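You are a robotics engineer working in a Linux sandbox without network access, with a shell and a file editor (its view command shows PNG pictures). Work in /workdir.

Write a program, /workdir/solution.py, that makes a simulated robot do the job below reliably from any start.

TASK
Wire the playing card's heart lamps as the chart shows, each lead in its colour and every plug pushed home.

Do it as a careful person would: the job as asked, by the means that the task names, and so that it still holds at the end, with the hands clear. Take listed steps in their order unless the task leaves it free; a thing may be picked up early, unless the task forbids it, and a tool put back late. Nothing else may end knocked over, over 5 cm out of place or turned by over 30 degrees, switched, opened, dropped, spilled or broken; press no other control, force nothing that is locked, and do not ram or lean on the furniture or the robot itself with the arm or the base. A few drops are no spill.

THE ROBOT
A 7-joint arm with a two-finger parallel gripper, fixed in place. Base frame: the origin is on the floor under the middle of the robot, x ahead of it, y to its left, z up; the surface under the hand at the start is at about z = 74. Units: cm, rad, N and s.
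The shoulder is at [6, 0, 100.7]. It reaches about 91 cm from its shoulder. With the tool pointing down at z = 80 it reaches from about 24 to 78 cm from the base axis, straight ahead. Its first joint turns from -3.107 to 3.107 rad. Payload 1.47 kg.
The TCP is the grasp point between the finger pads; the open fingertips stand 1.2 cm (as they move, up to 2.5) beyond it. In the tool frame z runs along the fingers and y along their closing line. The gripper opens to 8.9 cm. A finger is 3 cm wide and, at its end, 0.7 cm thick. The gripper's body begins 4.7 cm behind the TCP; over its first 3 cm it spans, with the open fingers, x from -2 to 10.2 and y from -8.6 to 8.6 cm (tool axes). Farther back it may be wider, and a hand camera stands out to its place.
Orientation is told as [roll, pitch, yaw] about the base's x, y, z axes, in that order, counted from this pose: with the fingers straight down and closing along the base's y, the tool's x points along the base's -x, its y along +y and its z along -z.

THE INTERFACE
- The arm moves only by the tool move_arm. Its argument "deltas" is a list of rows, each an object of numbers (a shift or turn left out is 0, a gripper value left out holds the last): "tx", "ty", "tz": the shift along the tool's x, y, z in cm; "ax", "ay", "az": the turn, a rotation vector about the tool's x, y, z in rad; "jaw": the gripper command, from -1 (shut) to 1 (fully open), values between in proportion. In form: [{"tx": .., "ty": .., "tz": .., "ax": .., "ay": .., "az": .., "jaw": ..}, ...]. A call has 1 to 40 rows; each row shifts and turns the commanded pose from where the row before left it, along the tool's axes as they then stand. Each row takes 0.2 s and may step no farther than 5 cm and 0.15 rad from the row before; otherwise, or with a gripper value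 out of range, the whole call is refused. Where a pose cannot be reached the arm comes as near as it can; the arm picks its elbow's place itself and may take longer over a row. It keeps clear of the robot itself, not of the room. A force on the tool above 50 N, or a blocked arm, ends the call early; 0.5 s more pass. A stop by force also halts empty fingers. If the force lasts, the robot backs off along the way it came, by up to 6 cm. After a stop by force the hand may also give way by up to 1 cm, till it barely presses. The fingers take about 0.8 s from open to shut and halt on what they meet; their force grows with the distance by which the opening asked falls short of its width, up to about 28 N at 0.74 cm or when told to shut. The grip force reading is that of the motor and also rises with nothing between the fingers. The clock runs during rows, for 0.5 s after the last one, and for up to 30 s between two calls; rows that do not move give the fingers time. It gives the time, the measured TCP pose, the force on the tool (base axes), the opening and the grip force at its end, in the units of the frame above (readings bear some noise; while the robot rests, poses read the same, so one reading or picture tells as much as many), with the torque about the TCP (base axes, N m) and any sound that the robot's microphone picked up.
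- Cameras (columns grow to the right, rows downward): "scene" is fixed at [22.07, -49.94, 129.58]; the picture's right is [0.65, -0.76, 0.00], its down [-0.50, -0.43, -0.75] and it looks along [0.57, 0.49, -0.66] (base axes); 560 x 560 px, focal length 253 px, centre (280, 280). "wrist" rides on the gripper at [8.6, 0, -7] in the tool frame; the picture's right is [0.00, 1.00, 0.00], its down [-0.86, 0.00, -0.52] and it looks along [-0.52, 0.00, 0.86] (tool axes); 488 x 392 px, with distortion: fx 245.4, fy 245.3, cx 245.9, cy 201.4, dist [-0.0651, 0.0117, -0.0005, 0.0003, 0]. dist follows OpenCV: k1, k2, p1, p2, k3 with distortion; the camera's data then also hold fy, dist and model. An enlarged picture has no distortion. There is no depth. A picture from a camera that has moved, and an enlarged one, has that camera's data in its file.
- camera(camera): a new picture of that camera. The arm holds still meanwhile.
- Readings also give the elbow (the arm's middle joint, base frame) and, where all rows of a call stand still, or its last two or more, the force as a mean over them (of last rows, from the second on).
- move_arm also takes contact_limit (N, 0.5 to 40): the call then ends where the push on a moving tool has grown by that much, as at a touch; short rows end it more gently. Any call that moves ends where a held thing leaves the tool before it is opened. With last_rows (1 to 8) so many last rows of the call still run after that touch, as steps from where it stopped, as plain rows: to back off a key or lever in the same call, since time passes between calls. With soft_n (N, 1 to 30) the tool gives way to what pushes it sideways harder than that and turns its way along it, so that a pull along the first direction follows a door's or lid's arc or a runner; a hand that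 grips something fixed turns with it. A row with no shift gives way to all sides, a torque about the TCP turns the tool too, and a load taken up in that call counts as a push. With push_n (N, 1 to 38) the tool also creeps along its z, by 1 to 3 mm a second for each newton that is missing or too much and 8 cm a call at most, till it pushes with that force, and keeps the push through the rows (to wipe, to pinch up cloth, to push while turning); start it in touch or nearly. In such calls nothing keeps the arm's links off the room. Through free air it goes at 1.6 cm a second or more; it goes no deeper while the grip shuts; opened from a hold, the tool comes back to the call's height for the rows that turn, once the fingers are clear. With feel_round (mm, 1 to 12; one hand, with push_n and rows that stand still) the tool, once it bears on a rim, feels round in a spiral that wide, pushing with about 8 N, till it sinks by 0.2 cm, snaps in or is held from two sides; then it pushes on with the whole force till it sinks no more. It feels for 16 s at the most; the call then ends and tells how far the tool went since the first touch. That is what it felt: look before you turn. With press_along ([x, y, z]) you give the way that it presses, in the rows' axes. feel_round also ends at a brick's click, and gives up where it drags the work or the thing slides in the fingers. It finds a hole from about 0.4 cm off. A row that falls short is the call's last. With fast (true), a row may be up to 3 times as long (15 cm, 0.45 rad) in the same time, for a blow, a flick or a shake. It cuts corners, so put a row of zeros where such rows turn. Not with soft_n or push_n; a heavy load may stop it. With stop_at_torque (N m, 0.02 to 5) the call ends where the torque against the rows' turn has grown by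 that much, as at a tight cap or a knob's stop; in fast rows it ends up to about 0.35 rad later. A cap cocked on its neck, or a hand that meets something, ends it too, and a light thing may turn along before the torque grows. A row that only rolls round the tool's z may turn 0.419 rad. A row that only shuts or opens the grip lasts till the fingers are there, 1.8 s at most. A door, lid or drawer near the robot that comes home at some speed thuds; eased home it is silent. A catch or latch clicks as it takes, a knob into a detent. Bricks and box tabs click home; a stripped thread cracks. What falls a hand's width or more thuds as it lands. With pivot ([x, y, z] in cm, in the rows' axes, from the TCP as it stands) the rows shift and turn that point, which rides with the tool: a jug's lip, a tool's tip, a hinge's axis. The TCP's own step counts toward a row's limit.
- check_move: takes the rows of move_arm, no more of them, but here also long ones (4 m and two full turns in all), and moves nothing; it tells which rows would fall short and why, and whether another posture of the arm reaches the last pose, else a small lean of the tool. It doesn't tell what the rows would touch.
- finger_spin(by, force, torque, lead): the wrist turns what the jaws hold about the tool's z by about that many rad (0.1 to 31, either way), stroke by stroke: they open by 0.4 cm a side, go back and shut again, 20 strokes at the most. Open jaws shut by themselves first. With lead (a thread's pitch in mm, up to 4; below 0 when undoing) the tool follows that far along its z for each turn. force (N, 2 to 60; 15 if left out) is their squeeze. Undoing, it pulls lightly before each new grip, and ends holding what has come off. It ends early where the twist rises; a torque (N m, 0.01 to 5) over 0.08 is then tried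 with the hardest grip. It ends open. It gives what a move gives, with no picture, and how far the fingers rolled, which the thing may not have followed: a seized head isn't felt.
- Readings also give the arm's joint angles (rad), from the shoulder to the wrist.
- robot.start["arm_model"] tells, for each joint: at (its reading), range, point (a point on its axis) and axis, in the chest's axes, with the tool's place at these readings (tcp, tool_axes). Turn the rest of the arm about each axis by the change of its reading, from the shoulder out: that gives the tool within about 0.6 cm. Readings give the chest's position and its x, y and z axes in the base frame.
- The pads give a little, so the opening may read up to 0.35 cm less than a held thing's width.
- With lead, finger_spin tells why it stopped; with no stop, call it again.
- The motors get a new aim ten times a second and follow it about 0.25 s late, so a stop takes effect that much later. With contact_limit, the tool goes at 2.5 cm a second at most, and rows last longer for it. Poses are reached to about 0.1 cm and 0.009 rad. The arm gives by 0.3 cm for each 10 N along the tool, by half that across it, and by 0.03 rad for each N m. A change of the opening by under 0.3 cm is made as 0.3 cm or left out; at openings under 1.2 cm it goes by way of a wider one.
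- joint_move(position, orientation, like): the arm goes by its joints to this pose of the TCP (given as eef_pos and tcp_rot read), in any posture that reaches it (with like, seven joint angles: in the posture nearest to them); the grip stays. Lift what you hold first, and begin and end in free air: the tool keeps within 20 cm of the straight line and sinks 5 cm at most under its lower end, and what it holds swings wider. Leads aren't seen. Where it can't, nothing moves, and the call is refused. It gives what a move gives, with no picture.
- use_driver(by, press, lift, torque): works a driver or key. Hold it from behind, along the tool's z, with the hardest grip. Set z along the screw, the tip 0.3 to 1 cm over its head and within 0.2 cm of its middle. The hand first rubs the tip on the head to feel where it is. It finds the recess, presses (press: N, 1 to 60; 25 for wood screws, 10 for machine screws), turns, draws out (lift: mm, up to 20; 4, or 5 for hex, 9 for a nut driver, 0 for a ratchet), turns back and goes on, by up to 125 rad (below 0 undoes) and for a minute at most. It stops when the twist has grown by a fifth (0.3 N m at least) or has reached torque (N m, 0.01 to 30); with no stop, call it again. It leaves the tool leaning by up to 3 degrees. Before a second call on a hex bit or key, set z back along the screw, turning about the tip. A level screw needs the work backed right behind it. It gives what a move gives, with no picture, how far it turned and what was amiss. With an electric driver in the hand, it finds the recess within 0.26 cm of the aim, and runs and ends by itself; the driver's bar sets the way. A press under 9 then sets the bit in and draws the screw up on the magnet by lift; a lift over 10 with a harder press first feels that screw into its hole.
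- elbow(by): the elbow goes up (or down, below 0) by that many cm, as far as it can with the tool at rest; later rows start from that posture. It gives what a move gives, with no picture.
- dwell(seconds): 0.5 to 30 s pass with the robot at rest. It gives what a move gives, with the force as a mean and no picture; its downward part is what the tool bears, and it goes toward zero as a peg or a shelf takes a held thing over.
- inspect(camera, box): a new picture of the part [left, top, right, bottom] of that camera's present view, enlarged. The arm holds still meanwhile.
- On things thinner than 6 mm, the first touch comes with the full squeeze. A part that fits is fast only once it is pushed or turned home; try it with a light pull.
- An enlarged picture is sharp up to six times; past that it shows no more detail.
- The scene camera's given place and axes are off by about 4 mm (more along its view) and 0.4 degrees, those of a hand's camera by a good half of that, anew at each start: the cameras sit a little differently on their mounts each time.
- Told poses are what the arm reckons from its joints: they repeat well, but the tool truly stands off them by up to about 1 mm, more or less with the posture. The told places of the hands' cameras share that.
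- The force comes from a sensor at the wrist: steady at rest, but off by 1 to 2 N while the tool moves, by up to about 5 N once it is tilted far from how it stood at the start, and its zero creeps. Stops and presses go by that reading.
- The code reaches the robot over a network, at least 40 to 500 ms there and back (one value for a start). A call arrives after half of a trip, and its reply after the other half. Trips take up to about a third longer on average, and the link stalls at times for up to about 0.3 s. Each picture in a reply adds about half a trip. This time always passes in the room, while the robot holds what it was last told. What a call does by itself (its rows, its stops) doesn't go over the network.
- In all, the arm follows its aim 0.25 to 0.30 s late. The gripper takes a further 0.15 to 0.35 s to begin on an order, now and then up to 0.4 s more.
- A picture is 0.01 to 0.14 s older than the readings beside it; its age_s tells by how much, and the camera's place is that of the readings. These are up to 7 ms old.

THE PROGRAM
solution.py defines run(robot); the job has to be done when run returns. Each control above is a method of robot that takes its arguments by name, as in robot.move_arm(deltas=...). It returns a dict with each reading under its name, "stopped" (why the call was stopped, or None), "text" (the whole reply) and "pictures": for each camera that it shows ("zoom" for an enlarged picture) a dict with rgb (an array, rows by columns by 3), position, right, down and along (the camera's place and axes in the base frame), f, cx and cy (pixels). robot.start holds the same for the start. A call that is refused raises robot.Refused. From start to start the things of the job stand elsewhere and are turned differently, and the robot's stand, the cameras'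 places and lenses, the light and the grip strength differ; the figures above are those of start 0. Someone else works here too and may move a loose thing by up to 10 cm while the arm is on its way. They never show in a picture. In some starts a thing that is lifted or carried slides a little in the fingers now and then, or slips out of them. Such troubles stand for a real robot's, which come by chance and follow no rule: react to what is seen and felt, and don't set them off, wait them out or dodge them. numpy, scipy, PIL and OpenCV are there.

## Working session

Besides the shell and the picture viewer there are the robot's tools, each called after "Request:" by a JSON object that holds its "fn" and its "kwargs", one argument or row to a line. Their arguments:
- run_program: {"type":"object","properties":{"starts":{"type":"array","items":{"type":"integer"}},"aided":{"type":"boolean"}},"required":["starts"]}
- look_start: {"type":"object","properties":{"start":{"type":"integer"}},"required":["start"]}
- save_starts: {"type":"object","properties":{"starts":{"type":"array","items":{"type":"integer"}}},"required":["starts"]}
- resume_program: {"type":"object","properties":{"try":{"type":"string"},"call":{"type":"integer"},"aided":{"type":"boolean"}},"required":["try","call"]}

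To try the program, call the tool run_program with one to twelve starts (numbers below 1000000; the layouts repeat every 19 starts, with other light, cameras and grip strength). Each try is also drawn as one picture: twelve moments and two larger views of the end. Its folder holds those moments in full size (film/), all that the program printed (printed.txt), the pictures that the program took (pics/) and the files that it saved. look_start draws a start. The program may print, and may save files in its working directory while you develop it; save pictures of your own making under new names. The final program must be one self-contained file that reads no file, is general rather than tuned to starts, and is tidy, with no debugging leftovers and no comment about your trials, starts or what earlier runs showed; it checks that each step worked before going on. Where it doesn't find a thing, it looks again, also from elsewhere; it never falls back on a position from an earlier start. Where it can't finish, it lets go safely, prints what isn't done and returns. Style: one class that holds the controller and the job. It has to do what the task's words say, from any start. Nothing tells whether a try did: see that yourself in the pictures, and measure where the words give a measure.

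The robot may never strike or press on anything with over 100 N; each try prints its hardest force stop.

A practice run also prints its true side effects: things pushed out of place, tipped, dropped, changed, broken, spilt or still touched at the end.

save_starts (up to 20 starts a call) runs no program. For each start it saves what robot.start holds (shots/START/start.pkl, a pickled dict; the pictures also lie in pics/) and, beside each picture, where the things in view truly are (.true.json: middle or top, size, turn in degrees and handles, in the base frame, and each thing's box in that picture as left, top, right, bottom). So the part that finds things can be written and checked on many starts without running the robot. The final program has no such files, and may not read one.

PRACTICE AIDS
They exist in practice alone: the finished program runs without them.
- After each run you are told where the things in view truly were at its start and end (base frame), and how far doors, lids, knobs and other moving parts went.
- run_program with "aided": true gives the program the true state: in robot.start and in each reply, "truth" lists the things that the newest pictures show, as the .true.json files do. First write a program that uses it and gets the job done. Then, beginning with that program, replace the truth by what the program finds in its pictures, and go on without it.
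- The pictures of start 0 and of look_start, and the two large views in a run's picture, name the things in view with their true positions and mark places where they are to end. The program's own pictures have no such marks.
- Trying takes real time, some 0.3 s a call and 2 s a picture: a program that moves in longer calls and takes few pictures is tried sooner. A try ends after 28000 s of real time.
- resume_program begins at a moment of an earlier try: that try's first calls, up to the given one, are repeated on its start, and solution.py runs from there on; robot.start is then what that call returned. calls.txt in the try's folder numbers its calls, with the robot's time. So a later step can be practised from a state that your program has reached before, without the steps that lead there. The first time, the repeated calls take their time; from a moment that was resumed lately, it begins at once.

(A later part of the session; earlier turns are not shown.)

```bash
cd /workdir && cat src/e_pick.py
```

```text
    # ------------------------------------------------------------------ picking up

    def body_fit(self, picture, image, centre, axis, gap):
        """How well plug bodies at rows of places fit the picture: by their sides and their front."""
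        view = self.unit(centre - picture.eye)
        side = self.unit(np.cross(axis, view))
        up = np.cross(axis, side)
        up *= -np.sign((up * view).sum(-1, keepdims=True) * (axis * view).sum(-1, keepdims=True))
        ahead = self.unit(axis - view * (axis * view).sum(-1, keepdims=True))
        centre, axis, side, up, ahead = (v[:, None] for v in (centre, axis, side, up, ahead))
        along, sign = self.grid(np.linspace(-1.25, 1.25, 9), [-1, 1]).T[:, :, None]
        flanks = centre + along * axis + sign * side * self.RADIUS
        angle = np.linspace(-1, 1, 9)[:, None]
        rim = (centre + axis * self.BODY / 2
               + 0.97 * self.RADIUS * (np.sin(angle) * side + np.cos(angle) * up))
        outward = self.unit(np.cos(angle) * ahead + 0.5 * np.sin(angle) * side)
        return (self.contrast(picture, image, flanks, gap * sign * side).mean(-1),
                self.contrast(picture, image, rim, gap * outward).mean(-1))

    def plug_score(self, pictures, plug, gap):
        """A score for rows of (x, y, z, yaw, rise) by the plug's outline in the pictures."""
        images = [self.soften(picture, self.chroma(picture, plug.colour), 0.6 * gap, plug.pos)
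                  for picture in pictures]

        def score(poses):
            axis = self.heading(poses[:, 3], poses[:, 4])
            fits = [self.body_fit(picture, image, poses[:, :3], axis, gap)
                    for picture, image in zip(pictures, images)]
            return np.mean([0.6 * sides + 0.4 * front for sides, front in fits], 0)
        return score

    def fit_plug(self, pictures, plug):
        """The plug's pose in the room from two close pictures, and how well it fits."""
        slack = np.arange(-1.2, 1.21, 0.2)
        trials = self.grid(slack, slack, [0.6, 1.2, 2, 3, 4.2], [-0.15, 0, 0.15], [0])
        centres = self.on_level(self.map.eye, plug.pos, self.table + trials[:, 2])
        poses = np.c_[centres[:, :2] + trials[:, :2], centres[:, 2], plug.yaw + trials[:, 3],
                      trials[:, 4]]
        coarse, fine = (self.plug_score(pictures, plug, gap) for gap in (0.25, 0.09))
        pose = poses[(coarse(poses) - 0.03 * np.hypot(trials[:, 0], trials[:, 1])).argmax()]
        pose, _ = self.polish(coarse, pose, [0.1, 0.1, 0.3, 0.05, 0.15])
        return self.polish(fine, pose, [0.05, 0.05, 0.1, 0.02, 0.05])

    def grasp_pose(self, centre, yaw, roll=0.0):
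        """The tool's pose for a plug there, with the fingertips level with its underside."""
        rot = self.attitude(yaw, 0.0, roll)
        return centre - rot @ [-self.AHEAD, 0, self.FINGER - self.RADIUS], rot

    def locate(self, plug, near):
        """Look at a plug from two places above it; tells whether it lies flat."""
        pos, rot = self.grasp_pose(plug.pos, plug.yaw)
        inward = -np.sign(rot[:, 1] @ (pos - self.shoulder)) * rot[:, 1]
        views = [(pos + 11 * self.UP + aside * inward, rot, winding)
                 for winding in (near, 0.0) for aside in (8, -8)]
        self.grip(2.2)
        self.swing(*next((view for view in views if self.posture(*view) is not None), views[0]))
        pictures = [self.shoot_at(plug.pos, 3.2)]
        self.swing(pos + 8 * self.UP, rot, near)
        pictures.append(self.shoot_at(plug.pos, 3.2))
        pose, fit = self.fit_plug(pictures, plug)
        if fit < 0.45:
            raise self.Failed('the plug is not where it was')
        plug.pos, plug.yaw, plug.rise = pose[:3], pose[3], pose[4]
        lying = self.table + self.RADIUS + self.CARD_TOP * (self.off_card(plug.pos) < 0)
        flat = plug.pos[2] < lying + 0.9
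        if flat:
            plug.pos, plug.rise = self.on_level(pictures[1].eye, plug.pos, lying), 0.0
        return flat

    def check_below(self, plug):
        """Look once more at the plug, from just over it, and follow a small shift."""
        score = self.plug_score([self.shoot_at(plug.pos, 3.5)], plug, 0.09)
        slack = np.arange(-0.5, 0.51, 0.05)

        def flat(shifts):
            return score(np.r_[plug.pos, plug.yaw, plug.rise] + np.pad(shifts, ((0, 0), (0, 3))))

        shifts = self.grid(slack, slack)
        shift, fit = self.polish(flat, shifts[flat(shifts).argmax()], [0.03, 0.03])
        if fit < 0.3:
            raise self.Failed('the plug is not where it was')
        plug.pos = plug.pos + np.r_[shift, 0]

    def pick(self, plug, near):
        """Take a plug by its body, from above, with its pin ahead of the fingers.

        Tells whether the grip is square enough for plugging in.
        """
        self.tried.append(plug.pos)
        flat = self.locate(plug, near)
        pos, rot = self.grasp_pose(plug.pos, plug.yaw)
        self.approach(pos + 1.7 * self.UP, rot)
        self.check_below(plug)
        pos, rot = self.grasp_pose(plug.pos, plug.yaw)
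        self.approach(pos + 1.4 * self.UP, rot)
        self.touch(-self.UP, 1.8, 1.4)
        short = self.pos[2] - pos[2]
        if short > 0.45:
            raise self.Failed('the fingers landed on something')
        self.grip(0)
        if not 0.95 < self.opening < 1.35:
            raise self.Failed('the fingers did not close on a plug')
        self.held = Item(colour=plug.colour, centre=self.rot.T @ (plug.pos - self.pos) * [1, 0, 1],
                         rise=None, tip=None, roll=0.0, end=plug)
        self.held.centre = self.find_rim(self.shoot_held())
        self.lift(6.5)
        self.check_hold()
        self.tried.pop()
        return flat and abs(short) < 0.17

    def shoot_held(self):
        return self.shoot_at(self.pos + self.rot @ (self.held.centre - [2.6, 0, 0]), 5)

    def find_rim(self, picture):
        """The held plug's middle in the tool's axes, by its front rim, if it lies level and at
        the depth at which it was taken."""
        held = self.held
        image = self.soften(picture, self.chroma(picture, held.colour), 0.03, self.pos)

        def score(shifts):
            centres = self.pos + (held.centre + np.pad(shifts, ((0, 0), (0, 1)))) @ self.rot.T
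            axes = np.tile(-self.rot[:, 0], (len(shifts), 1))
            sides, front = self.body_fit(picture, image, centres, axes, 0.05)
            return 0.2 * sides + front

        shifts = self.grid(np.arange(-1.2, 1.21, 0.04), np.arange(-0.24, 0.25, 0.04))
        shift, fit = self.polish(score, shifts[score(shifts).argmax()], [0.02, 0.02])
        if fit < 0.3:
            raise self.Failed('the plug is not seen in the fingers')
        return held.centre + np.r_[shift, 0]

    def check_hold(self):
        """Make sure that the plug still sits well in the fingers, and measure how it sits."""
        held = self.held
        if self.opening < 0.9:
            self.held = None
            raise self.Failed('the plug slipped out')
        picture = self.shoot_held()
        centre = self.find_rim(picture)
        moved, held.centre = abs(centre - held.centre).max(), centre
        if held.tip is None or moved > 0.04:
            self.find_pin(picture)
        if moved > 0.4 or centre[0] > -0.2 or abs(held.rise) > 0.2:
            raise self.Failed('the plug sits askew in the fingers')
        return picture

    # ------------------------------------------------------------------ carrying

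    def wound(self, pos, rot, start=None):
        """The last joint's angle, elbow upright, after a carry to a pose by the short turn."""
        at, axes, near = start or (self.pos, self.rot, self.joints[6])
        return (self.wrist_angle(at, axes, near) + self.bearing(pos) - self.bearing(at)
                - self.wrap(self.yaw_of(rot) - self.yaw_of(axes)))

    def carry(self, pos, rot):
        """Carry the plug through the air, stopping if its cable pulls."""
        for _ in range(3):
            start = self.pos
            if self.move(pos, rot, step=2.0, limit=5):
                self.ease_wrist()
                if np.linalg.norm(self.pos - pos) > 1 or np.trace(self.rot.T @ rot) < 2.99:
                    raise self.Failed('the carry fell short')
                return
            if self.opening < 0.9 or np.linalg.norm(self.pos - start) < 1.5:
                break
        raise self.Failed('the carry was stopped')

    def in_bounds(self, points):
        """How far points lie inside the part of the table that leads may be laid on."""
        x, y = self.to_card(points)
        return np.min([points[..., 0] - 25, self.radius(points) - 26, 54 - abs(y)], 0)

    def in_lanes(self, points):
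        """How far points lie inside the strip before the sockets that has to stay free."""
        x, y = self.to_card(points)
        return np.minimum(x + 13, self.CARD_Y + 1 - abs(y))

    def set_down(self, name, anchor):
        """Lay the held plug on bare table, turned so that it is easy to bring to a socket."""
        spots = self.grid(np.arange(28, 70), np.arange(-55, 56), [self.table + self.RADIUS])
        room = np.minimum(self.on_map(self.room(self.held.end), spots), self.off_card(spots) - 1.5)
        cost = (0.1 * np.linalg.norm(spots - self.socket(name), axis=1) - 2 * np.minimum(room, 4.5)
                + np.maximum(self.in_lanes(spots), 0) + np.maximum(self.radius(spots) - 60, 0)
                + np.maximum(3 - self.in_bounds(spots), 0) * 3)
        if anchor:
            cost += np.maximum(np.linalg.norm(spots - self.socket(anchor), axis=1) - 30, 0) * 2
        spots, side = spots[np.argsort(cost)[:12]], -np.sign(self.bearing(self.socket(name)))
        choices = [(spot, self.bearing(spot) + side * turn) for turn in (0.3, 0.1, -0.3) for spot in spots]
        for spot, yaw in choices + [(spot, self.yaw_of(self.rot)) for spot in spots]:
            pos, rot = self.grasp_pose(spot, yaw)
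            if self.feasible(pos, rot, self.wound(pos, rot), 6.5):
                self.lift(6.5)
                self.carry(pos + 6.5 * self.UP, rot)
                break
        self.let_go()

    def let_go(self):
        """Lower what the fingers hold till it rests, open them and rise.

        Over a module the fingers stay clear of its lamp or button.
        """
        drop = self.pos[2] - self.FINGER - self.table
        if drop > 2.5 and self.off_modules(self.pos) < 2.2:
            self.move(self.aimed - max(drop - 5.5, 0) * self.UP, step=0.4, limit=4)
        elif drop < 1 or self.move(self.aimed - (drop - 0.8) * self.UP, step=0.4, limit=4):
            self.touch(-self.UP, 1.2, 0.0)
        self.grip(2.2)
        self.held = None
        self.lift(11)

    # ------------------------------------------------------------------ dragging

    def finger_room(self, room, centre, yaw, width):
        """The free room round fingers set down there, open by width; negative if there is none."""
        along, across = self.heading(yaw), self.heading(yaw + np.pi / 2)
        spine = centre + np.outer(np.linspace(-1.5, 1.5, 7), along)
        half = width / 2 + 0.7
        outline = np.vstack([spine + half * across, spine - half * across])
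        edge = self.off_card(outline)
        x, y = self.to_card(outline)
        bracket = np.maximum(abs(x - 18.7) - 1.2, abs(y) - self.CARD_Y - 2.8)
        flat = max(min(edge.min(), bracket.min()), -edge.max())
        return min(self.on_map(room, spine).min() - half, flat - 0.4,
                   self.off_modules(outline).min() - 0.7)

    def plug_room(self, plug, room):
        """Like finger_room, for the grip on a plug; its own lead counts where it comes back."""
        centre = plug.pos - self.AHEAD * self.heading(plug.yaw)
        own = np.linalg.norm(plug.course[10:] - centre[:2], axis=1).min(initial=9) - 2.3
        mate = np.linalg.norm(plug.mate.pos - centre) - 2.5 if plug.mate else 9
        return min(self.finger_room(room, centre, plug.yaw, 2.0), own, mate, self.REACH - self.radius(centre))

    def failures_near(self, point):
        return sum(np.linalg.norm(point[:2] - place[:2]) < 1.5 for place in self.tried)

    def cable_pose(self, point, yaw, lean):
        """The tool's pose for a cable there, with the lowest part of the fingertips on the table."""
        rot = self.attitude(yaw, -lean)
        corner = -1.5 if lean else 0.0
        return np.r_[point[:2], self.table] - rot @ [corner, 0, self.FINGER], rot

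    def cable_grips(self, plug, room):
        """Places on a plug's cable that the fingers can take, each with its cost."""
        course, grips = plug.course, []
        cover = ndimage.maximum_filter(self.map.cover[plug.colour], 3)
        for index in range(5, len(course) - 5, 2):
            point = np.r_[course[index], self.table]
            chord = course[index + 3] - course[index - 3]
            chord *= -np.sign(chord @ (point - self.shoulder)[:2])
            yaw = np.arctan2(chord[1], chord[0])
            along, across = abs(self.heading([yaw, yaw + np.pi / 2])[:, :2] @ (course - point[:2]).T)
            own = np.maximum(along - 1.5, abs(across - 1.33) - 0.38).min() - 0.35
            free = min(self.finger_room(room, point, yaw, 1.8), own)
            cost = (12 * max(0.4 - free, 0) + 6 * self.failures_near(point)
                    + 3 * (self.off_card(point) < 0) + 40 * (self.on_map(cover, point[None])[0] < 0.4))
            for lean in np.arange(0, 0.8, 0.15):
                pos, rot = self.cable_pose(point, yaw, lean)
                if self.radius(point) < self.REACH + 24 * lean and self.feasible(pos, rot, 0, 9):
                    grips.append(Item(point=point, yaw=yaw, lean=lean, length=index / 2,
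                                      cost=cost + 8 * lean))
                    break
        return grips

    @staticmethod
    def towed(place, grip, shifts):
        """Where a thing at place ends when it is towed on a rod from grip by rows of shifts."""
        rod = place[:2] - grip[:2]
        length, way = np.linalg.norm(rod), np.arctan2(-shifts[:, 1], -shifts[:, 0])
        angle = np.arctan2(rod[1], rod[0]) - way
        angle = way + 2 * np.arctan(np.tan(angle / 2) * np.exp(-np.linalg.norm(shifts, axis=1) / length))
        return grip + shifts + length * np.c_[np.cos(angle), np.sin(angle), 0 * angle]

    def plan_drag(self, plug, socket, hoist):
        """Where to take a plug's cable and how to shift it so that the plug comes to lie free.

        The other plug of a loose lead is towed along, unless the two have to be parted.
        """
        room, mate, plans = self.room(plug), plug.mate, []
        ways = self.grid(np.arange(-np.pi, np.pi, 0.15), np.arange(6, 40, 2))
        shifts = self.heading(ways[:, 0]) * ways[:, 1:]
        loose = mate and not mate.socket
        part = loose and (hoist or np.linalg.norm(mate.pos - plug.pos) < 3
                          and self.radius(mate.pos) < self.REACH - 3)
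        ends = [plug, mate] if loose and not part else [plug]
        free, left = self.room() if part else room, self.heading(plug.yaw + np.pi / 2)
        for grip in self.cable_grips(plug, room):
            goal, rest = grip.point + shifts, self.CABLE - grip.length
            cost = (grip.cost + 0.06 * ways[:, 1] + 3 * np.maximum(-self.in_bounds(goal), 0)
                    + np.maximum(self.in_lanes(goal), 0) + np.maximum(self.radius(goal) - 62, 0))
            if part:
                crossing = shifts @ left * np.sign((mate.pos - plug.pos) @ left)
                cost += 0.5 * grip.length + 0.7 * np.maximum(crossing, 0)
            elif loose:
                cost += 0.1 * abs(grip.length - rest)
            elif mate:
                taut = np.linalg.norm(goal - self.socket(mate.socket), axis=1) - rest
                cost += 3 * np.maximum(taut, 0) + 0.15 * grip.length
            if hoist:
                places = [plug.pos + shifts]
                cost += np.maximum(1 - self.off_card(goal), 0)
            else:
                places = [self.towed(end.pos, grip.point, shifts) for end in ends]
                pull = np.mean([self.unit(grip.point - end.pos) for end in ends], 0)
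                cost += (2 if part else 5) * (1 - shifts @ pull / ways[:, 1])
                for share in (0.25, 0.5, 0.75, 1):
                    cost += np.maximum(1 - self.off_card(grip.point + share * shifts), 0) / 2
            cost += np.mean([self.lying_cost(place, goal, free, socket) for place in places], 0)
            plans.append((cost.min(), grip, shifts[cost.argmin()]))
        if not plans:
            raise self.Failed('the lead is out of reach')
        return min(plans, key=lambda plan: plan[0])[1:]

    def lying_cost(self, places, grips, room, socket):
        """How unfit rows of places are for a plug whose cable runs there from grips."""
        free = np.minimum(self.on_map(room, places), self.off_card(places) - 1)
        legs = np.array([self.on_map(room, grips + share * (places - grips))
                         for share in (0, 0.25, 0.5, 0.75)])
        return (2.5 * np.maximum(4 - free, 0) + 1.5 * np.maximum(self.radius(places) - 64, 0)
                + np.maximum(self.in_lanes(places), 0) + 3 * np.maximum(1 - self.in_bounds(places), 0)
                + 0.4 * np.maximum(2 - legs, 0).sum(0)
                + 0.04 * np.linalg.norm(places - self.socket(socket), axis=1))

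    def find_cable(self, picture, grip, colour):
        """The cable's place and heading near a planned grip, from a close picture."""
        image = self.soften(picture, self.chroma(picture, colour), 0.08, grip.point)
        trials = self.grid(np.arange(-1.2, 1.21, 0.05), np.arange(-0.3, 0.31, 0.05))
        centres = (grip.point + 0.2 * self.UP + trials[:, :1] * self.heading(grip.yaw + np.pi / 2))
        yaws = grip.yaw + trials[:, 1]
        spine = centres[:, None] + np.linspace(-1, 1, 9)[:, None] * self.heading(yaws)[:, None]
        across = 0.3 * self.heading(yaws + np.pi / 2)[:, None]
        fit = sum(self.contrast(picture, image, spine + way, way).mean(-1) for way in (across, -across)) / 2
        best = (fit - 0.1 * abs(trials[:, 0])).argmax()
        if fit[best] < 0.5:
            raise self.Failed('the cable is not where it was')
        grip.point, grip.yaw = centres[best] - 0.2 * self.UP, yaws[best]

    def take_cable(self, grip, colour):
        """Close the fingers on a cable, looking twice on the way down."""
        self.tried.append(grip.point)
        self.grip(1.9)
        pos, rot = self.cable_pose(grip.point, grip.yaw, grip.lean)
        self.swing(pos + 9 * self.UP, rot)
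        for height in (1.5, 1.1):
            self.find_cable(self.shoot_at(grip.point, 3), grip, colour)
            pos, rot = self.cable_pose(grip.point, grip.yaw, grip.lean)
            self.approach(pos + height * self.UP, rot)
        self.touch(-self.UP, 1.6, 1.1)
        self.grip(0)
        if not 0.1 < self.opening < 0.6:
            raise self.Failed('the fingers did not close on a cable')

    def drag(self, plug, socket, hoist):
        """Tow a lead by its cable till its plug lies free and within reach.

        A hoisted plug leaves the table on the way, so that other leads slide off it.
        """
        grip, shift = self.plan_drag(plug, socket, hoist)
        self.take_cable(grip, plug.colour)
        if hoist:
            over = min(grip.length + 8, 22) * self.UP
            trail = 0.8 * (plug.pos - grip.point) * [1, 1, 0]
            path = [over, over + shift + trail, 1.6 * self.UP + shift]
        else:
            passed = grip.point + np.outer(np.linspace(0, 1, 12), shift)
            over = (5.5 if self.off_modules(passed).min() < 2.5 else 1.6) * self.UP
            path = [over, over + shift]
        start = self.aimed
        if not all(self.move(start + point, step=1.5, limit=5) for point in path):
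            self.move(self.pos + 0.3 * (start - self.pos) * [1, 1, 0])      # slacken the cable
        elif self.opening > 0.1:
            self.tried.pop()
        self.let_go()
```

```bash
cd /workdir && cat src/f_insert.py src/g_job.py
```

```text
    # ------------------------------------------------------------------ plugging in

    def find_pin(self, picture):
        """Measure how the held plug rises and where the round end of its pin is."""
        held = self.held
        grey = self.soften(picture, np.log(picture.rgb.mean(-1) + 10), 0.012, self.pos)
        radius, length = self.PIN_RADIUS[held.colour], self.PIN[held.colour]
        top = held.centre + [-self.BODY / 2, 0, -self.RADIUS]
        angle = np.r_[[-1] * 4, np.linspace(-1, 1, 15), [1] * 4][:, None] * np.pi / 2
        back = np.r_[0.4:0:-0.1, [0] * 15, 0.1:0.45:0.1][:, None] * (length - 0.6)

        def axes(values):
            return np.c_[-np.cos(values[:, 0]), values[:, 1], -np.sin(values[:, 0])]

        def balls(values):
            down = np.c_[-np.sin(values[:, 0]), 0 * values[:, 1], np.cos(values[:, 0])]
            return top + self.RADIUS * down + (length - radius) * axes(values)

        def score(values):
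            ball, side = self.pos + balls(values) @ self.rot.T, self.rot[:, 1]
            ahead = self.unit(np.cross(ball - picture.eye, side))
            ahead *= -np.sign(ahead @ self.rot[:, 0])[:, None]
            outward = np.cos(angle) * ahead[:, None] + np.sin(angle) * side
            outline = ball[:, None] + radius * outward - back * (axes(values) @ self.rot.T)[:, None]
            steps = self.contrast(picture, grey, outline, 0.025 * outward)
            return np.tanh(np.maximum(-steps, 0.6 * steps) / 0.25).mean(-1)

        trials = self.grid(np.arange(-0.35, 0.351, 0.01), np.arange(-0.08, 0.081, 0.01))
        values, fit = self.polish(score, trials[score(trials).argmax()], [0.01, 0.01])
        if fit < 0.62:
            values = np.array([held.rise or 0.0, 0])
        held.rise = values[0]
        held.tip = (balls(values[None]) + radius * axes(values[None]))[0]
        return fit

    def find_ring(self, picture, guess, colour):
        """The middle of a socket's ring on the upright plane through guess; None if not seen."""
        cell, left = 0.02, self.heading(self.card[2] + np.pi / 2)
        up, across = np.mgrid[-60:61, -55:56] * cell
        points = guess + up[..., None] * self.UP + across[..., None] * left
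        grey = self.sample(picture, points).min(-1)
        grey = np.minimum(grey, 2.5 * np.median(grey[30:90, 35:76]) + 10)
        span = np.hypot(*np.mgrid[-23:24, -23:24]) * cell
        model = np.exp(-((span - self.RING[colour]) / 0.045) ** 2).astype(np.float32)
        mask = np.float32(abs(span - self.RING[colour]) < 0.13)
        match = np.nan_to_num(cv2.matchTemplate(grey, model, cv2.TM_CCOEFF_NORMED, mask=mask), posinf=0)
        _, fit, _, (column, row) = cv2.minMaxLoc(match)
        return points[row + 23, column + 23] if fit > 0.4 else None

    def tip(self):
        return self.pos + self.rot @ self.held.tip

    def aim(self, tip):
        """Bring the pin's tip to a place, with the plug along the sockets and its nose a shade low."""
        rot = self.attitude(self.card[2], -self.held.rise - 0.01, self.held.roll)
        self.approach(tip - rot @ self.held.tip, rot)

    def depth(self, ring):
        """How far the pin's tip is past the face of the socket at ring."""
        return (self.tip() - ring) @ self.heading(self.card[2])

    def sight_ring(self, guess, gap):
        """Find the ring from gap cm before it, shifting a little where it is not seen."""
        forward, left = self.heading(self.card[2]), self.heading(self.card[2] + np.pi / 2)
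        for back, aside in ((0, 0), (0.5, 0), (0.3, 0.4), (0.3, -0.4)):
            self.aim(guess - (gap + back) * forward + aside * left)
            ring = self.find_ring(self.shoot_held(), guess, self.held.colour)
            if ring is not None:
                return ring
        raise self.Failed('the socket is not seen')

    def press(self, force, turns=(0.0,) * 8, **options):
        """Push the plug along the socket, while pitching it about its pin by rows of turns."""
        forward = self.heading(self.card[2])
        if any(turns):
            options['pivot'] = (self.held.tip + [0.4, 0, 0]).tolist()
        self.note(self.robot.move_arm(deltas=[{'ay': turn} for turn in turns], push_n=force,
                                      press_along=(self.rot.T @ forward).tolist(), **options))
        self.aimed = self.pos + max(-forward @ self.reply['force'], 0) / self.STIFFNESS * forward
        if self.opening < 0.9:
            raise self.Failed('the plug slipped out')

    def release(self):
        """Ease the push on a seated plug without ever pulling, open the fingers and rise."""
        self.move(self.pos + 5 / self.STIFFNESS * self.heading(self.card[2]))
        self.held = None
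        self.grip(2.2)
        self.shut_empty()

    def push_home(self, ring, groping):
        """Push the pin into the socket at ring; tells whether it snapped home at its full depth."""
        forward, length = self.heading(self.card[2]), self.PIN[self.held.colour]
        rock = np.array([0.02] * 4 + [-0.04] * 2)
        self.snapped = False
        self.aim(ring - 0.3 * forward + 0.05 * self.UP)
        self.move(self.aimed + 0.9 * forward, step=0.1, limit=6)
        if groping and self.depth(ring) < 0.3:
            self.press(20, (0.0,) * 3, feel_round=3)
        self.press(18)
        for force, turns in ((19, rock), (19, -rock), (25, 0 * rock)):
            if not self.snapped and 0.3 < self.depth(ring) < length + 0.3:
                self.press(force, turns.tolist())
        if self.snapped:
            self.press(18, (0.0,) * 3)
        return self.snapped and self.depth(ring) > length - 0.3

    def find_socket(self, name):
        """Come down before a socket, feel its face and find the middle of its ring."""
        forward, held, ring = self.heading(self.card[2]), self.held, self.socket(name)
        self.aim(ring - 2.3 * forward)
        seen = self.find_ring(self.check_hold(), ring, held.colour)
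        ring = self.sight_ring(ring, 1.5) if seen is None else seen
        self.aim(ring - 0.7 * forward + 0.7 * self.UP)
        if not self.touch(forward, 1.5):
            raise self.Failed('the socket was not felt')
        return self.sight_ring(ring + self.depth(ring) * (forward - 0.8 * self.UP), 1.1)

    def insert(self, name):
        """Plug the held plug into a socket, let go and see that it has stayed there."""
        for attempt in range(4):
            ring = self.find_socket(name)
            if self.push_home(ring, attempt > 0):
                self.seated[name], self.felt[name] = self.held.colour, ring
                self.release()
                self.home[name] = next(self.sight_plug(name), None)
                if self.home[name] is None:
                    del self.seated[name]
                    raise self.Failed('the plug did not stay in')
                return
            self.move(self.pos - (self.depth(ring) + 0.6) * self.heading(self.card[2]), step=0.15)
        raise self.Failed('the plug did not go in')

    def sight_plug(self, name):
        """Yields the middle of the plug in a socket from each of three views that shows it."""
        ways = self.heading(self.card[2] + np.array([0, np.pi / 2]))
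        plug = Item(colour=self.seated[name], pos=self.felt[name] - ways[0] * self.BODY / 2)
        shifts = self.grid(np.arange(-1.3, 0.7, 0.05), np.arange(-0.3, 0.31, 0.05), [0])
        rot = self.attitude(np.pi, -0.5)
        for aside in (0, 6, -6):
            self.swing(plug.pos + 23 * self.UP + [-2, aside] @ ways - rot @ self.EYE, rot)
            fits = self.plug_score([self.shoot_at(plug.pos, 4)], plug, 0.07)

            def score(rows):
                return fits(np.c_[plug.pos + rows[:, :2] @ ways, self.card[2] + rows[:, 2],
                                  np.zeros(len(rows))])

            shift, fit = self.polish(score, shifts[score(shifts).argmax()], [0.03, 0.03, 0.01])
            if fit > 0.25:
                yield plug.pos + shift[:2] @ ways

    def stand_out(self, name):
        """How far the plug in a socket is seen to stand out from home; None if none is there."""
        gaps = []
        for seen in self.sight_plug(name):
            gaps.append((self.home[name] - seen) @ self.heading(self.card[2]))
            if gaps[-1] < 0.06:
                return 0.0
        return min(gaps, default=None)

    def reseat(self, name, gap):
        """Take hold of a plug that stands out of its socket and push it home again."""
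        pos, rot = self.grasp_pose(self.home[name] - gap * self.heading(self.card[2]), self.card[2])
        self.grip(2.2)
        self.swing(pos + 9 * self.UP, rot)
        self.approach(pos, rot)
        self.grip(0)
        self.press(22)
        self.release()

    def check_plug(self, name):
        """Look at a seated plug and push it home if it stands out; tells whether it is home.

        A plug that is gone, or hangs half out of its socket, is struck off the seated ones.
        """
        self.shut_empty()
        gap = self.stand_out(name)
        for _ in range(2):
            if gap:
                print(f'{name}: the plug stands out by {gap:.2f} cm; pushing it home')
                try:
                    self.reseat(name, gap)
                except self.Failed as failure:
                    print(f'{name}: {failure}')
                    self.grip(2.2)
                    self.shut_empty()
                gap = self.stand_out(name)
        if gap is None or gap > 0.4:
            print(f'{name}: the plug has come out')
            del self.seated[name]
        return gap == 0

    # ------------------------------------------------------------------ the job

    def entry(self, name, start=None):
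        """How to come before a socket with a plug: the tool's pose, its roll and its winding.

        The hand rolls about the plug where the wrist alone would not turn far enough.
        """
        centre = self.socket(name) - 5.1 * self.heading(self.card[2])
        wound = self.wound(*self.grasp_pose(centre, self.card[2]), start)
        roll = np.sign(wound) * np.clip((abs(wound) - 3.25) / 1.5, 0, 0.24)
        return *self.grasp_pose(centre, self.card[2], roll), roll, wound

    def route(self, plug, name):
        """How to wind the wrist for taking a plug, and whether it then gets to the socket."""
        pos, rot = self.grasp_pose(plug.pos, plug.yaw)
        natural = self.wrist_angle(pos, rot)
        routes = []
        for near in (natural, natural - 2 * np.pi * np.sign(natural)):
            goal, level, _, wound = self.entry(name, (pos, rot, near))
            if (self.feasible(pos, rot, near, 8) and self.feasible(goal, level, wound, 5.2)
                    and self.feasible(goal + 3.7 * self.heading(self.card[2]), level, wound, 0)):
                routes.append((max(abs(near) + 0.1, abs(wound)), near))
        return (min(routes)[1], True) if routes else (natural, False)

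    def trouble(self, plug, name):
        """How hard it is to bring a loose lead to a socket by this one of its plugs."""
        room = self.room(plug)
        cost = (3 * (self.plug_room(plug, room) < 0) + self.failures_near(plug.pos)
                + 8 * (self.on_map(room, plug.course) < 0.6).mean())
        if not plug.mate:
            return cost + 20
        aside = self.socket(name)[1] - (plug.pos[1] + plug.mate.pos[1]) / 2
        headings = np.unwrap(np.arctan2(*np.diff(plug.course, axis=0).T[::-1]))
        crossing = (headings[-1] - headings[0]) * aside < 0
        return cost + 2 * (self.plug_room(plug.mate, room) < 0) + 0.05 * abs(aside) + 0.8 * crossing

    def choose(self, colour, name, anchor, guess):
        """The plug on the map to take next, or None; with guess, one that is less plain to see."""
        ends = self.find_leads(colour, anchor)
        loose = [end for end in ends if not end.socket]
        if not anchor:
            return min((end for end in loose if end.mate or guess),
                       key=lambda end: self.trouble(end, name), default=None)
        seated = ends[-1]
        single = [end for end in loose if not end.mate
                  and np.linalg.norm(end.pos - seated.pos) < self.CABLE + 8]
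        if not seated.mate and len(single) == 1:
            seated.mate, single[0].mate, single[0].margin = single[0], seated, 5.0
        return seated.mate or (self.hidden_end(seated) if guess else None)

    def hidden_end(self, seated):
        """A stand-in for a plug that is not seen: where its cable would end if it ran straight on."""
        course = seated.course
        way = self.unit(course[-1] - course[-2])
        course = np.vstack([course, course[-1] + np.outer(np.arange(1, 81 - len(course)) / 2, way)])
        return Item(colour=seated.colour, pos=np.r_[course[-1], self.table], score=0.0, margin=0.0,
                    yaw=np.arctan2(way[1], way[0]), socket=None, mate=seated, course=course[::-1])

    def search(self, colour, name, anchor, side):
        """Look for the plug to take next: from over the line y = side, then from elsewhere."""
        middle = self.card[1]
        views = (side, middle - 30 * np.sign(side - middle), middle, side + 8 * np.sign(middle - side))
        for count, y in enumerate(views + (-side,)):
            self.draw_map(self.overview(np.clip(y, -36, 36)))
            plug = self.choose(colour, name, anchor, count >= 3)
            if plug:
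                return plug
        raise self.Failed(f'no {colour} plug was found')

    def deliver(self, name, anchor):
        """Carry the held plug to just over the way into a socket."""
        pos, rot, self.held.roll, _ = self.entry(name)
        pos[2], mate = self.pos[2], self.held.end.mate
        if not anchor and mate and np.linalg.norm(mate.pos - pos) > self.CABLE - 4:
            if self.to_card(mate.pos)[1] * self.SOCKETS[name][1] < 0:
                self.carry(self.from_card(-16, self.SOCKETS[name][1] * 0.6, pos[2] - self.table), self.rot)
        self.carry(pos, rot)

    def connect(self, colour, name, anchor, side):
        """Put a plug into a socket: the free end of the lead in anchor, or else a new lead's.

        A plug that is hemmed in or out of reach is towed free first. One that is gripped askew,
        or may belong to another lead, is laid down in the open and looked at again. Gives the
        line y from over which to look for the lead's other end.
        """
        self.tried, drags, regrips = [], 0, 0
        for _ in range(18):
            try:
                plug = self.search(colour, name, anchor, side)
                side = (2 * plug.pos[1] + plug.mate.pos[1]) / 3 if anchor else plug.pos[1]
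                room, reach = self.room(plug), self.REACH - self.radius(plug.pos)
                free = self.plug_room(plug, room) - 0.5 * max(self.failures_near(plug.pos) - 1, 0)
                if not anchor and plug.mate and drags < 2:
                    free = min(free, self.plug_room(plug.mate, room))
                if free < -0.1 * drags or reach < -1 or not plug.score:
                    drags += 1
                    self.drag(plug, name, hoist=drags > 2 and reach > 3 and not anchor)
                    continue
                near, direct = self.route(plug, name)
                square = self.pick(plug, near) and free > -0.3 or regrips > 1
                sure = not anchor or colour != 'green' or plug.margin > 8 - 2 * regrips
                if not (direct and square and sure):
                    regrips += 1
                    self.set_down(name, anchor)
                    continue
                self.deliver(name, anchor)
                self.insert(name)
                other = plug.mate.pos[1] if plug.mate else side
                return np.clip(other, self.socket(name)[1] - 22, self.socket(name)[1] + 22)
            except (self.Failed, self.robot.Refused) as failure:
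                print(f'{name}: {failure}; trying again')
                self.recover(name, anchor)
                if anchor and not self.check_plug(anchor) and anchor not in self.seated:
                    raise self.Failed(f'the {colour} lead came loose') from None
        raise self.Failed(f'the {colour} lead did not go into {name}')

    def recover(self, name, anchor):
        """Lay down whatever the fingers hold and rise clear."""
        if self.off_modules(self.pos) < 5 and self.pos[2] < self.table + 6 and self.held:
            self.move(self.pos + 2.3 * self.rot[:, 0], step=0.3, limit=20)
        if self.held and self.opening > 0.9:
            try:
                self.set_down(name, anchor)
            except self.Failed:
                self.let_go()
        self.held = None
        self.grip(2.2)
        self.lift(11)

    def wire(self, colour, first, second):
        """Put a lead into two sockets, or finish one that is in one of them already."""
        side = self.card[1] + (30 if self.SOCKETS[first][1] + self.SOCKETS[second][1] >= 0 else -30)
        for _ in range(2):
            if second in self.seated:
                first, second = second, first
            try:
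                if first not in self.seated:
                    side = self.connect(colour, first, None, side)
                if second not in self.seated:
                    self.connect(colour, second, first, side)
                    print(f'{colour} lead: {first} to {second}')
                return
            except self.Failed as failure:
                print(failure)

    def run(self):
        """Do the whole job; says what is left undone."""
        home = []
        try:
            self.find_card()
            self.calibrate()
            self.find_card()
            for _ in range(3):
                for link in self.CHART:
                    self.wire(*link)
                home = [name for name in self.SOCKETS if name in self.seated and self.check_plug(name)]
                if len(home) == len(self.SOCKETS):
                    break
            self.overview(self.card[1])
        except (self.Failed, self.robot.Refused) as failure:
            print(f'stopped: {failure}')
            self.grip(2.2)
            self.lift(11)
        for colour, first, second in self.CHART:
            if first not in home or second not in home:
                print(f'not done: the {colour} lead from {first} to {second}')

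def run(robot):
    CardWirer(robot).run()
```

```bash
cd /workdir && cp -r src src_027 && awk 'length>100 {print FILENAME": "FNR": "length}' src/*.py | wc -l; awk 'length>100 {print FILENAME":"FNR":"$0}' src/*.py; cat ed.py; cat dev.py; python3 -m pyflakes --version; python3 -m pycodestyle --version
```

```text
24
src/b_arm.py:61:        return all(self.posture(pos + rise * self.UP, rot, near) is not None for rise in (0, height))
src/b_arm.py:76:                self.note(self.robot.joint_move(position=place.tolist(), orientation=angles.tolist(),
src/b_arm.py:145:            if rise < 0.3 or self.move(self.aimed + rise * self.UP, step=1.5, limit=limit) or self.held:
src/b_arm.py:152:        pull = self.reply['force'] + 1.5 * self.unit(self.from_card(8, 0, self.pos[2] - self.table) - self.pos)
src/c_cam.py:4:        """An enlarged picture of a part of the wrist camera's view; it also renews the tool's pose."""
src/c_cam.py:54:        return cv2.GaussianBlur(image, (0, 0), width * picture.f / np.linalg.norm(point - picture.eye))
src/c_cam.py:64:        result = optimize.minimize(lambda values: -score(values[None])[0], start, method='Nelder-Mead',
src/c_cam.py:164:            opening = np.mean([self.note(self.robot.dwell(seconds=0.5))['opening'] for _ in range(4)])
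src/d_leads.py:118:        return ({index: (total, course(count, node)) for index, (total, count, node) in found.items()},
src/e_pick.py:4:        """How well plug bodies at rows of places fit the picture: by their sides and their front."""
src/e_pick.py:188:        choices = [(spot, self.bearing(spot) + side * turn) for turn in (0.3, 0.1, -0.3) for spot in spots]
src/e_pick.py:231:        return min(self.finger_room(room, centre, plug.yaw, 2.0), own, mate, self.REACH - self.radius(centre))
src/e_pick.py:237:        """The tool's pose for a cable there, with the lowest part of the fingertips on the table."""
src/e_pick.py:251:            along, across = abs(self.heading([yaw, yaw + np.pi / 2])[:, :2] @ (course - point[:2]).T)
src/e_pick.py:255:                    + 3 * (self.off_card(point) < 0) + 40 * (self.on_map(cover, point[None])[0] < 0.4))
src/e_pick.py:270:        angle = way + 2 * np.arctan(np.tan(angle / 2) * np.exp(-np.linalg.norm(shifts, axis=1) / length))
src/e_pick.py:319:                + np.maximum(self.in_lanes(places), 0) + 3 * np.maximum(1 - self.in_bounds(places), 0)
src/e_pick.py:331:        fit = sum(self.contrast(picture, image, spine + way, way).mean(-1) for way in (across, -across)) / 2
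src/f_insert.py:46:        match = np.nan_to_num(cv2.matchTemplate(grey, model, cv2.TM_CCOEFF_NORMED, mask=mask), posinf=0)
src/f_insert.py:54:        """Bring the pin's tip to a place, with the plug along the sockets and its nose a shade low."""
src/g_job.py:52:        """A stand-in for a plug that is not seen: where its cable would end if it ran straight on."""
src/g_job.py:62:        views = (side, middle - 30 * np.sign(side - middle), middle, side + 8 * np.sign(middle - side))
src/g_job.py:76:                self.carry(self.from_card(-16, self.SOCKETS[name][1] * 0.6, pos[2] - self.table), self.rot)
src/g_job.py:156:                home = [name for name in self.SOCKETS if name in self.seated and self.check_plug(name)]
import re
A,B,C,D,E,F,G=['/workdir/src/'+n+'.py' for n in 'a_head b_arm c_cam d_leads e_pick f_insert g_job'.split()]
def sub(f,a,b):
    s=open(f).read(); assert s.count(a)==1,(f,s.count(a),a); open(f,'w').write(s.replace(a,b))
def method(f,name,new):
    """replace a whole method (with decorator) by new text ('' deletes)"""
    s=open(f).read()
    m=re.search(r'(    @staticmethod\n)?    def '+name+r'\(.*?(?=^    def |^    @static|^    # ---|^def |\Z)',s,re.S|re.M); assert m,name
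    new=new.strip('\n'); new=new+'\n\n' if new else ''
    open(f,'w').write(s[:m.start()]+new+s[m.end():])

# ---- development wrapper ----
import pickle,time,traceback
_plain=run
def run(robot):
    L=open('log.txt','w'); W=CardWirer; st=dict(n=0,depth=0,pics=[])
    def log(*a): L.write(' '.join(str(x) for x in a)+'\n'); L.flush()
    def fmt(v):
        if isinstance(v,np.ndarray): return '<rot %.2f %.2f>'%(W.yaw_of(v),np.arcsin(-v[2,0])) if v.shape==(3,3) else (str(np.round(v,2).tolist()) if v.size<9 else '<arr>')
        if isinstance(v,(float,np.floating)): return '%.3f'%v
        if isinstance(v,Item):
            if hasattr(v,'rgb'): return '<pic %s>'%getattr(v,'n','')
            return '{'+' '.join(k+'='+(fmt(x) if k not in('mate','end') else (fmt(x.pos) if x else 'None')) for k,x in vars(v).items() if k not in('course',))+'}'
        if isinstance(v,(list,tuple)): return '('+','.join(fmt(x) for x in v)+')'
        if callable(v): return '<f>'
        return str(v)
    def wrap(name,state=False,enter=False):
        f=getattr(W,name)
        def g(s,*a,**k):
            ind='  '*st['depth']
            if enter: log('%.0f'%s.reply['clock'],ind+'>'+name,*[fmt(x) for x in a]); st['depth']+=1
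            try: r=f(s,*a,**k)
            except W.Failed as e: log('%.0f'%s.reply['clock'],ind+'!'+name,e); raise
            finally: st['depth']-=enter
            if not enter or r is not None:
                log('%.0f'%s.reply['clock'],ind+name,*([] if enter else [fmt(x) for x in a]+[f'{x}={fmt(y)}' for x,y in k.items()]),'->',fmt(r),
                    *(['@',fmt(s.pos),'F',fmt(np.array(s.reply['force'])),'o',s.opening,'j',fmt(s.joints[[2,6]]),str(s.reply['stopped'] or '')[:50],'SNAP' if 'snap' in s.reply['text'] else '','#%d'%st['n']] if state else []))
            if name in('find_pin',): log('   held',fmt(s.held))
            return r
        setattr(W,name,g)
    for n in 'find_card calibrate connect search pick drag set_down deliver insert recover push_home let_go find_socket stand_out reseat check_plug'.split(): wrap(n,enter=True)
    for n in 'move swing grip touch press'.split(): wrap(n,state=True)
    for n in DEV_PLAIN: wrap(n)
    sh=W.shoot
    def shoot(s,box):
        p=sh(s,box); p.n=len(st['pics']); st['pics'].append(1)
        pickle.dump(dict(f=p.f,centre=p.centre,eye=p.eye,axes=p.axes,pos=s.pos,rot=s.rot,white=s.white,table=s.table,card=s.card,seated=dict(s.seated),held=None if s.held is None else {k:v for k,v in vars(s.held).items() if k!='end'},jpg=cv2.imencode('.png',p.rgb.astype(np.uint8))[1]),PK); PK.flush()
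        return p
    PK=open('shots.pkl','wb'); W.shoot=shoot
    class Count:
        Refused=robot.Refused; start=robot.start
        def __getattr__(s,n):
            def f(**k): st['n']+=1; return getattr(robot,n)(**k)
            return f
    dm=W.draw_map
    def draw_map(s,pics): log('   map from pics',[p.n for p in pics]); return dm(s,pics)
    W.draw_map=draw_map
    t=time.time()
    try: DEV_MAIN(Count())
    finally: log('real %.0f s'%(time.time()-t))
DEV_PLAIN='match_card fit_fingers find_leads choose route fit_plug find_rim find_pin find_ring plan_drag find_cable plug_room depth locate'.split()
DEV_MAIN=_plain
python3.13: No module named pyflakes
python3.13: No module named pycodestyle
```

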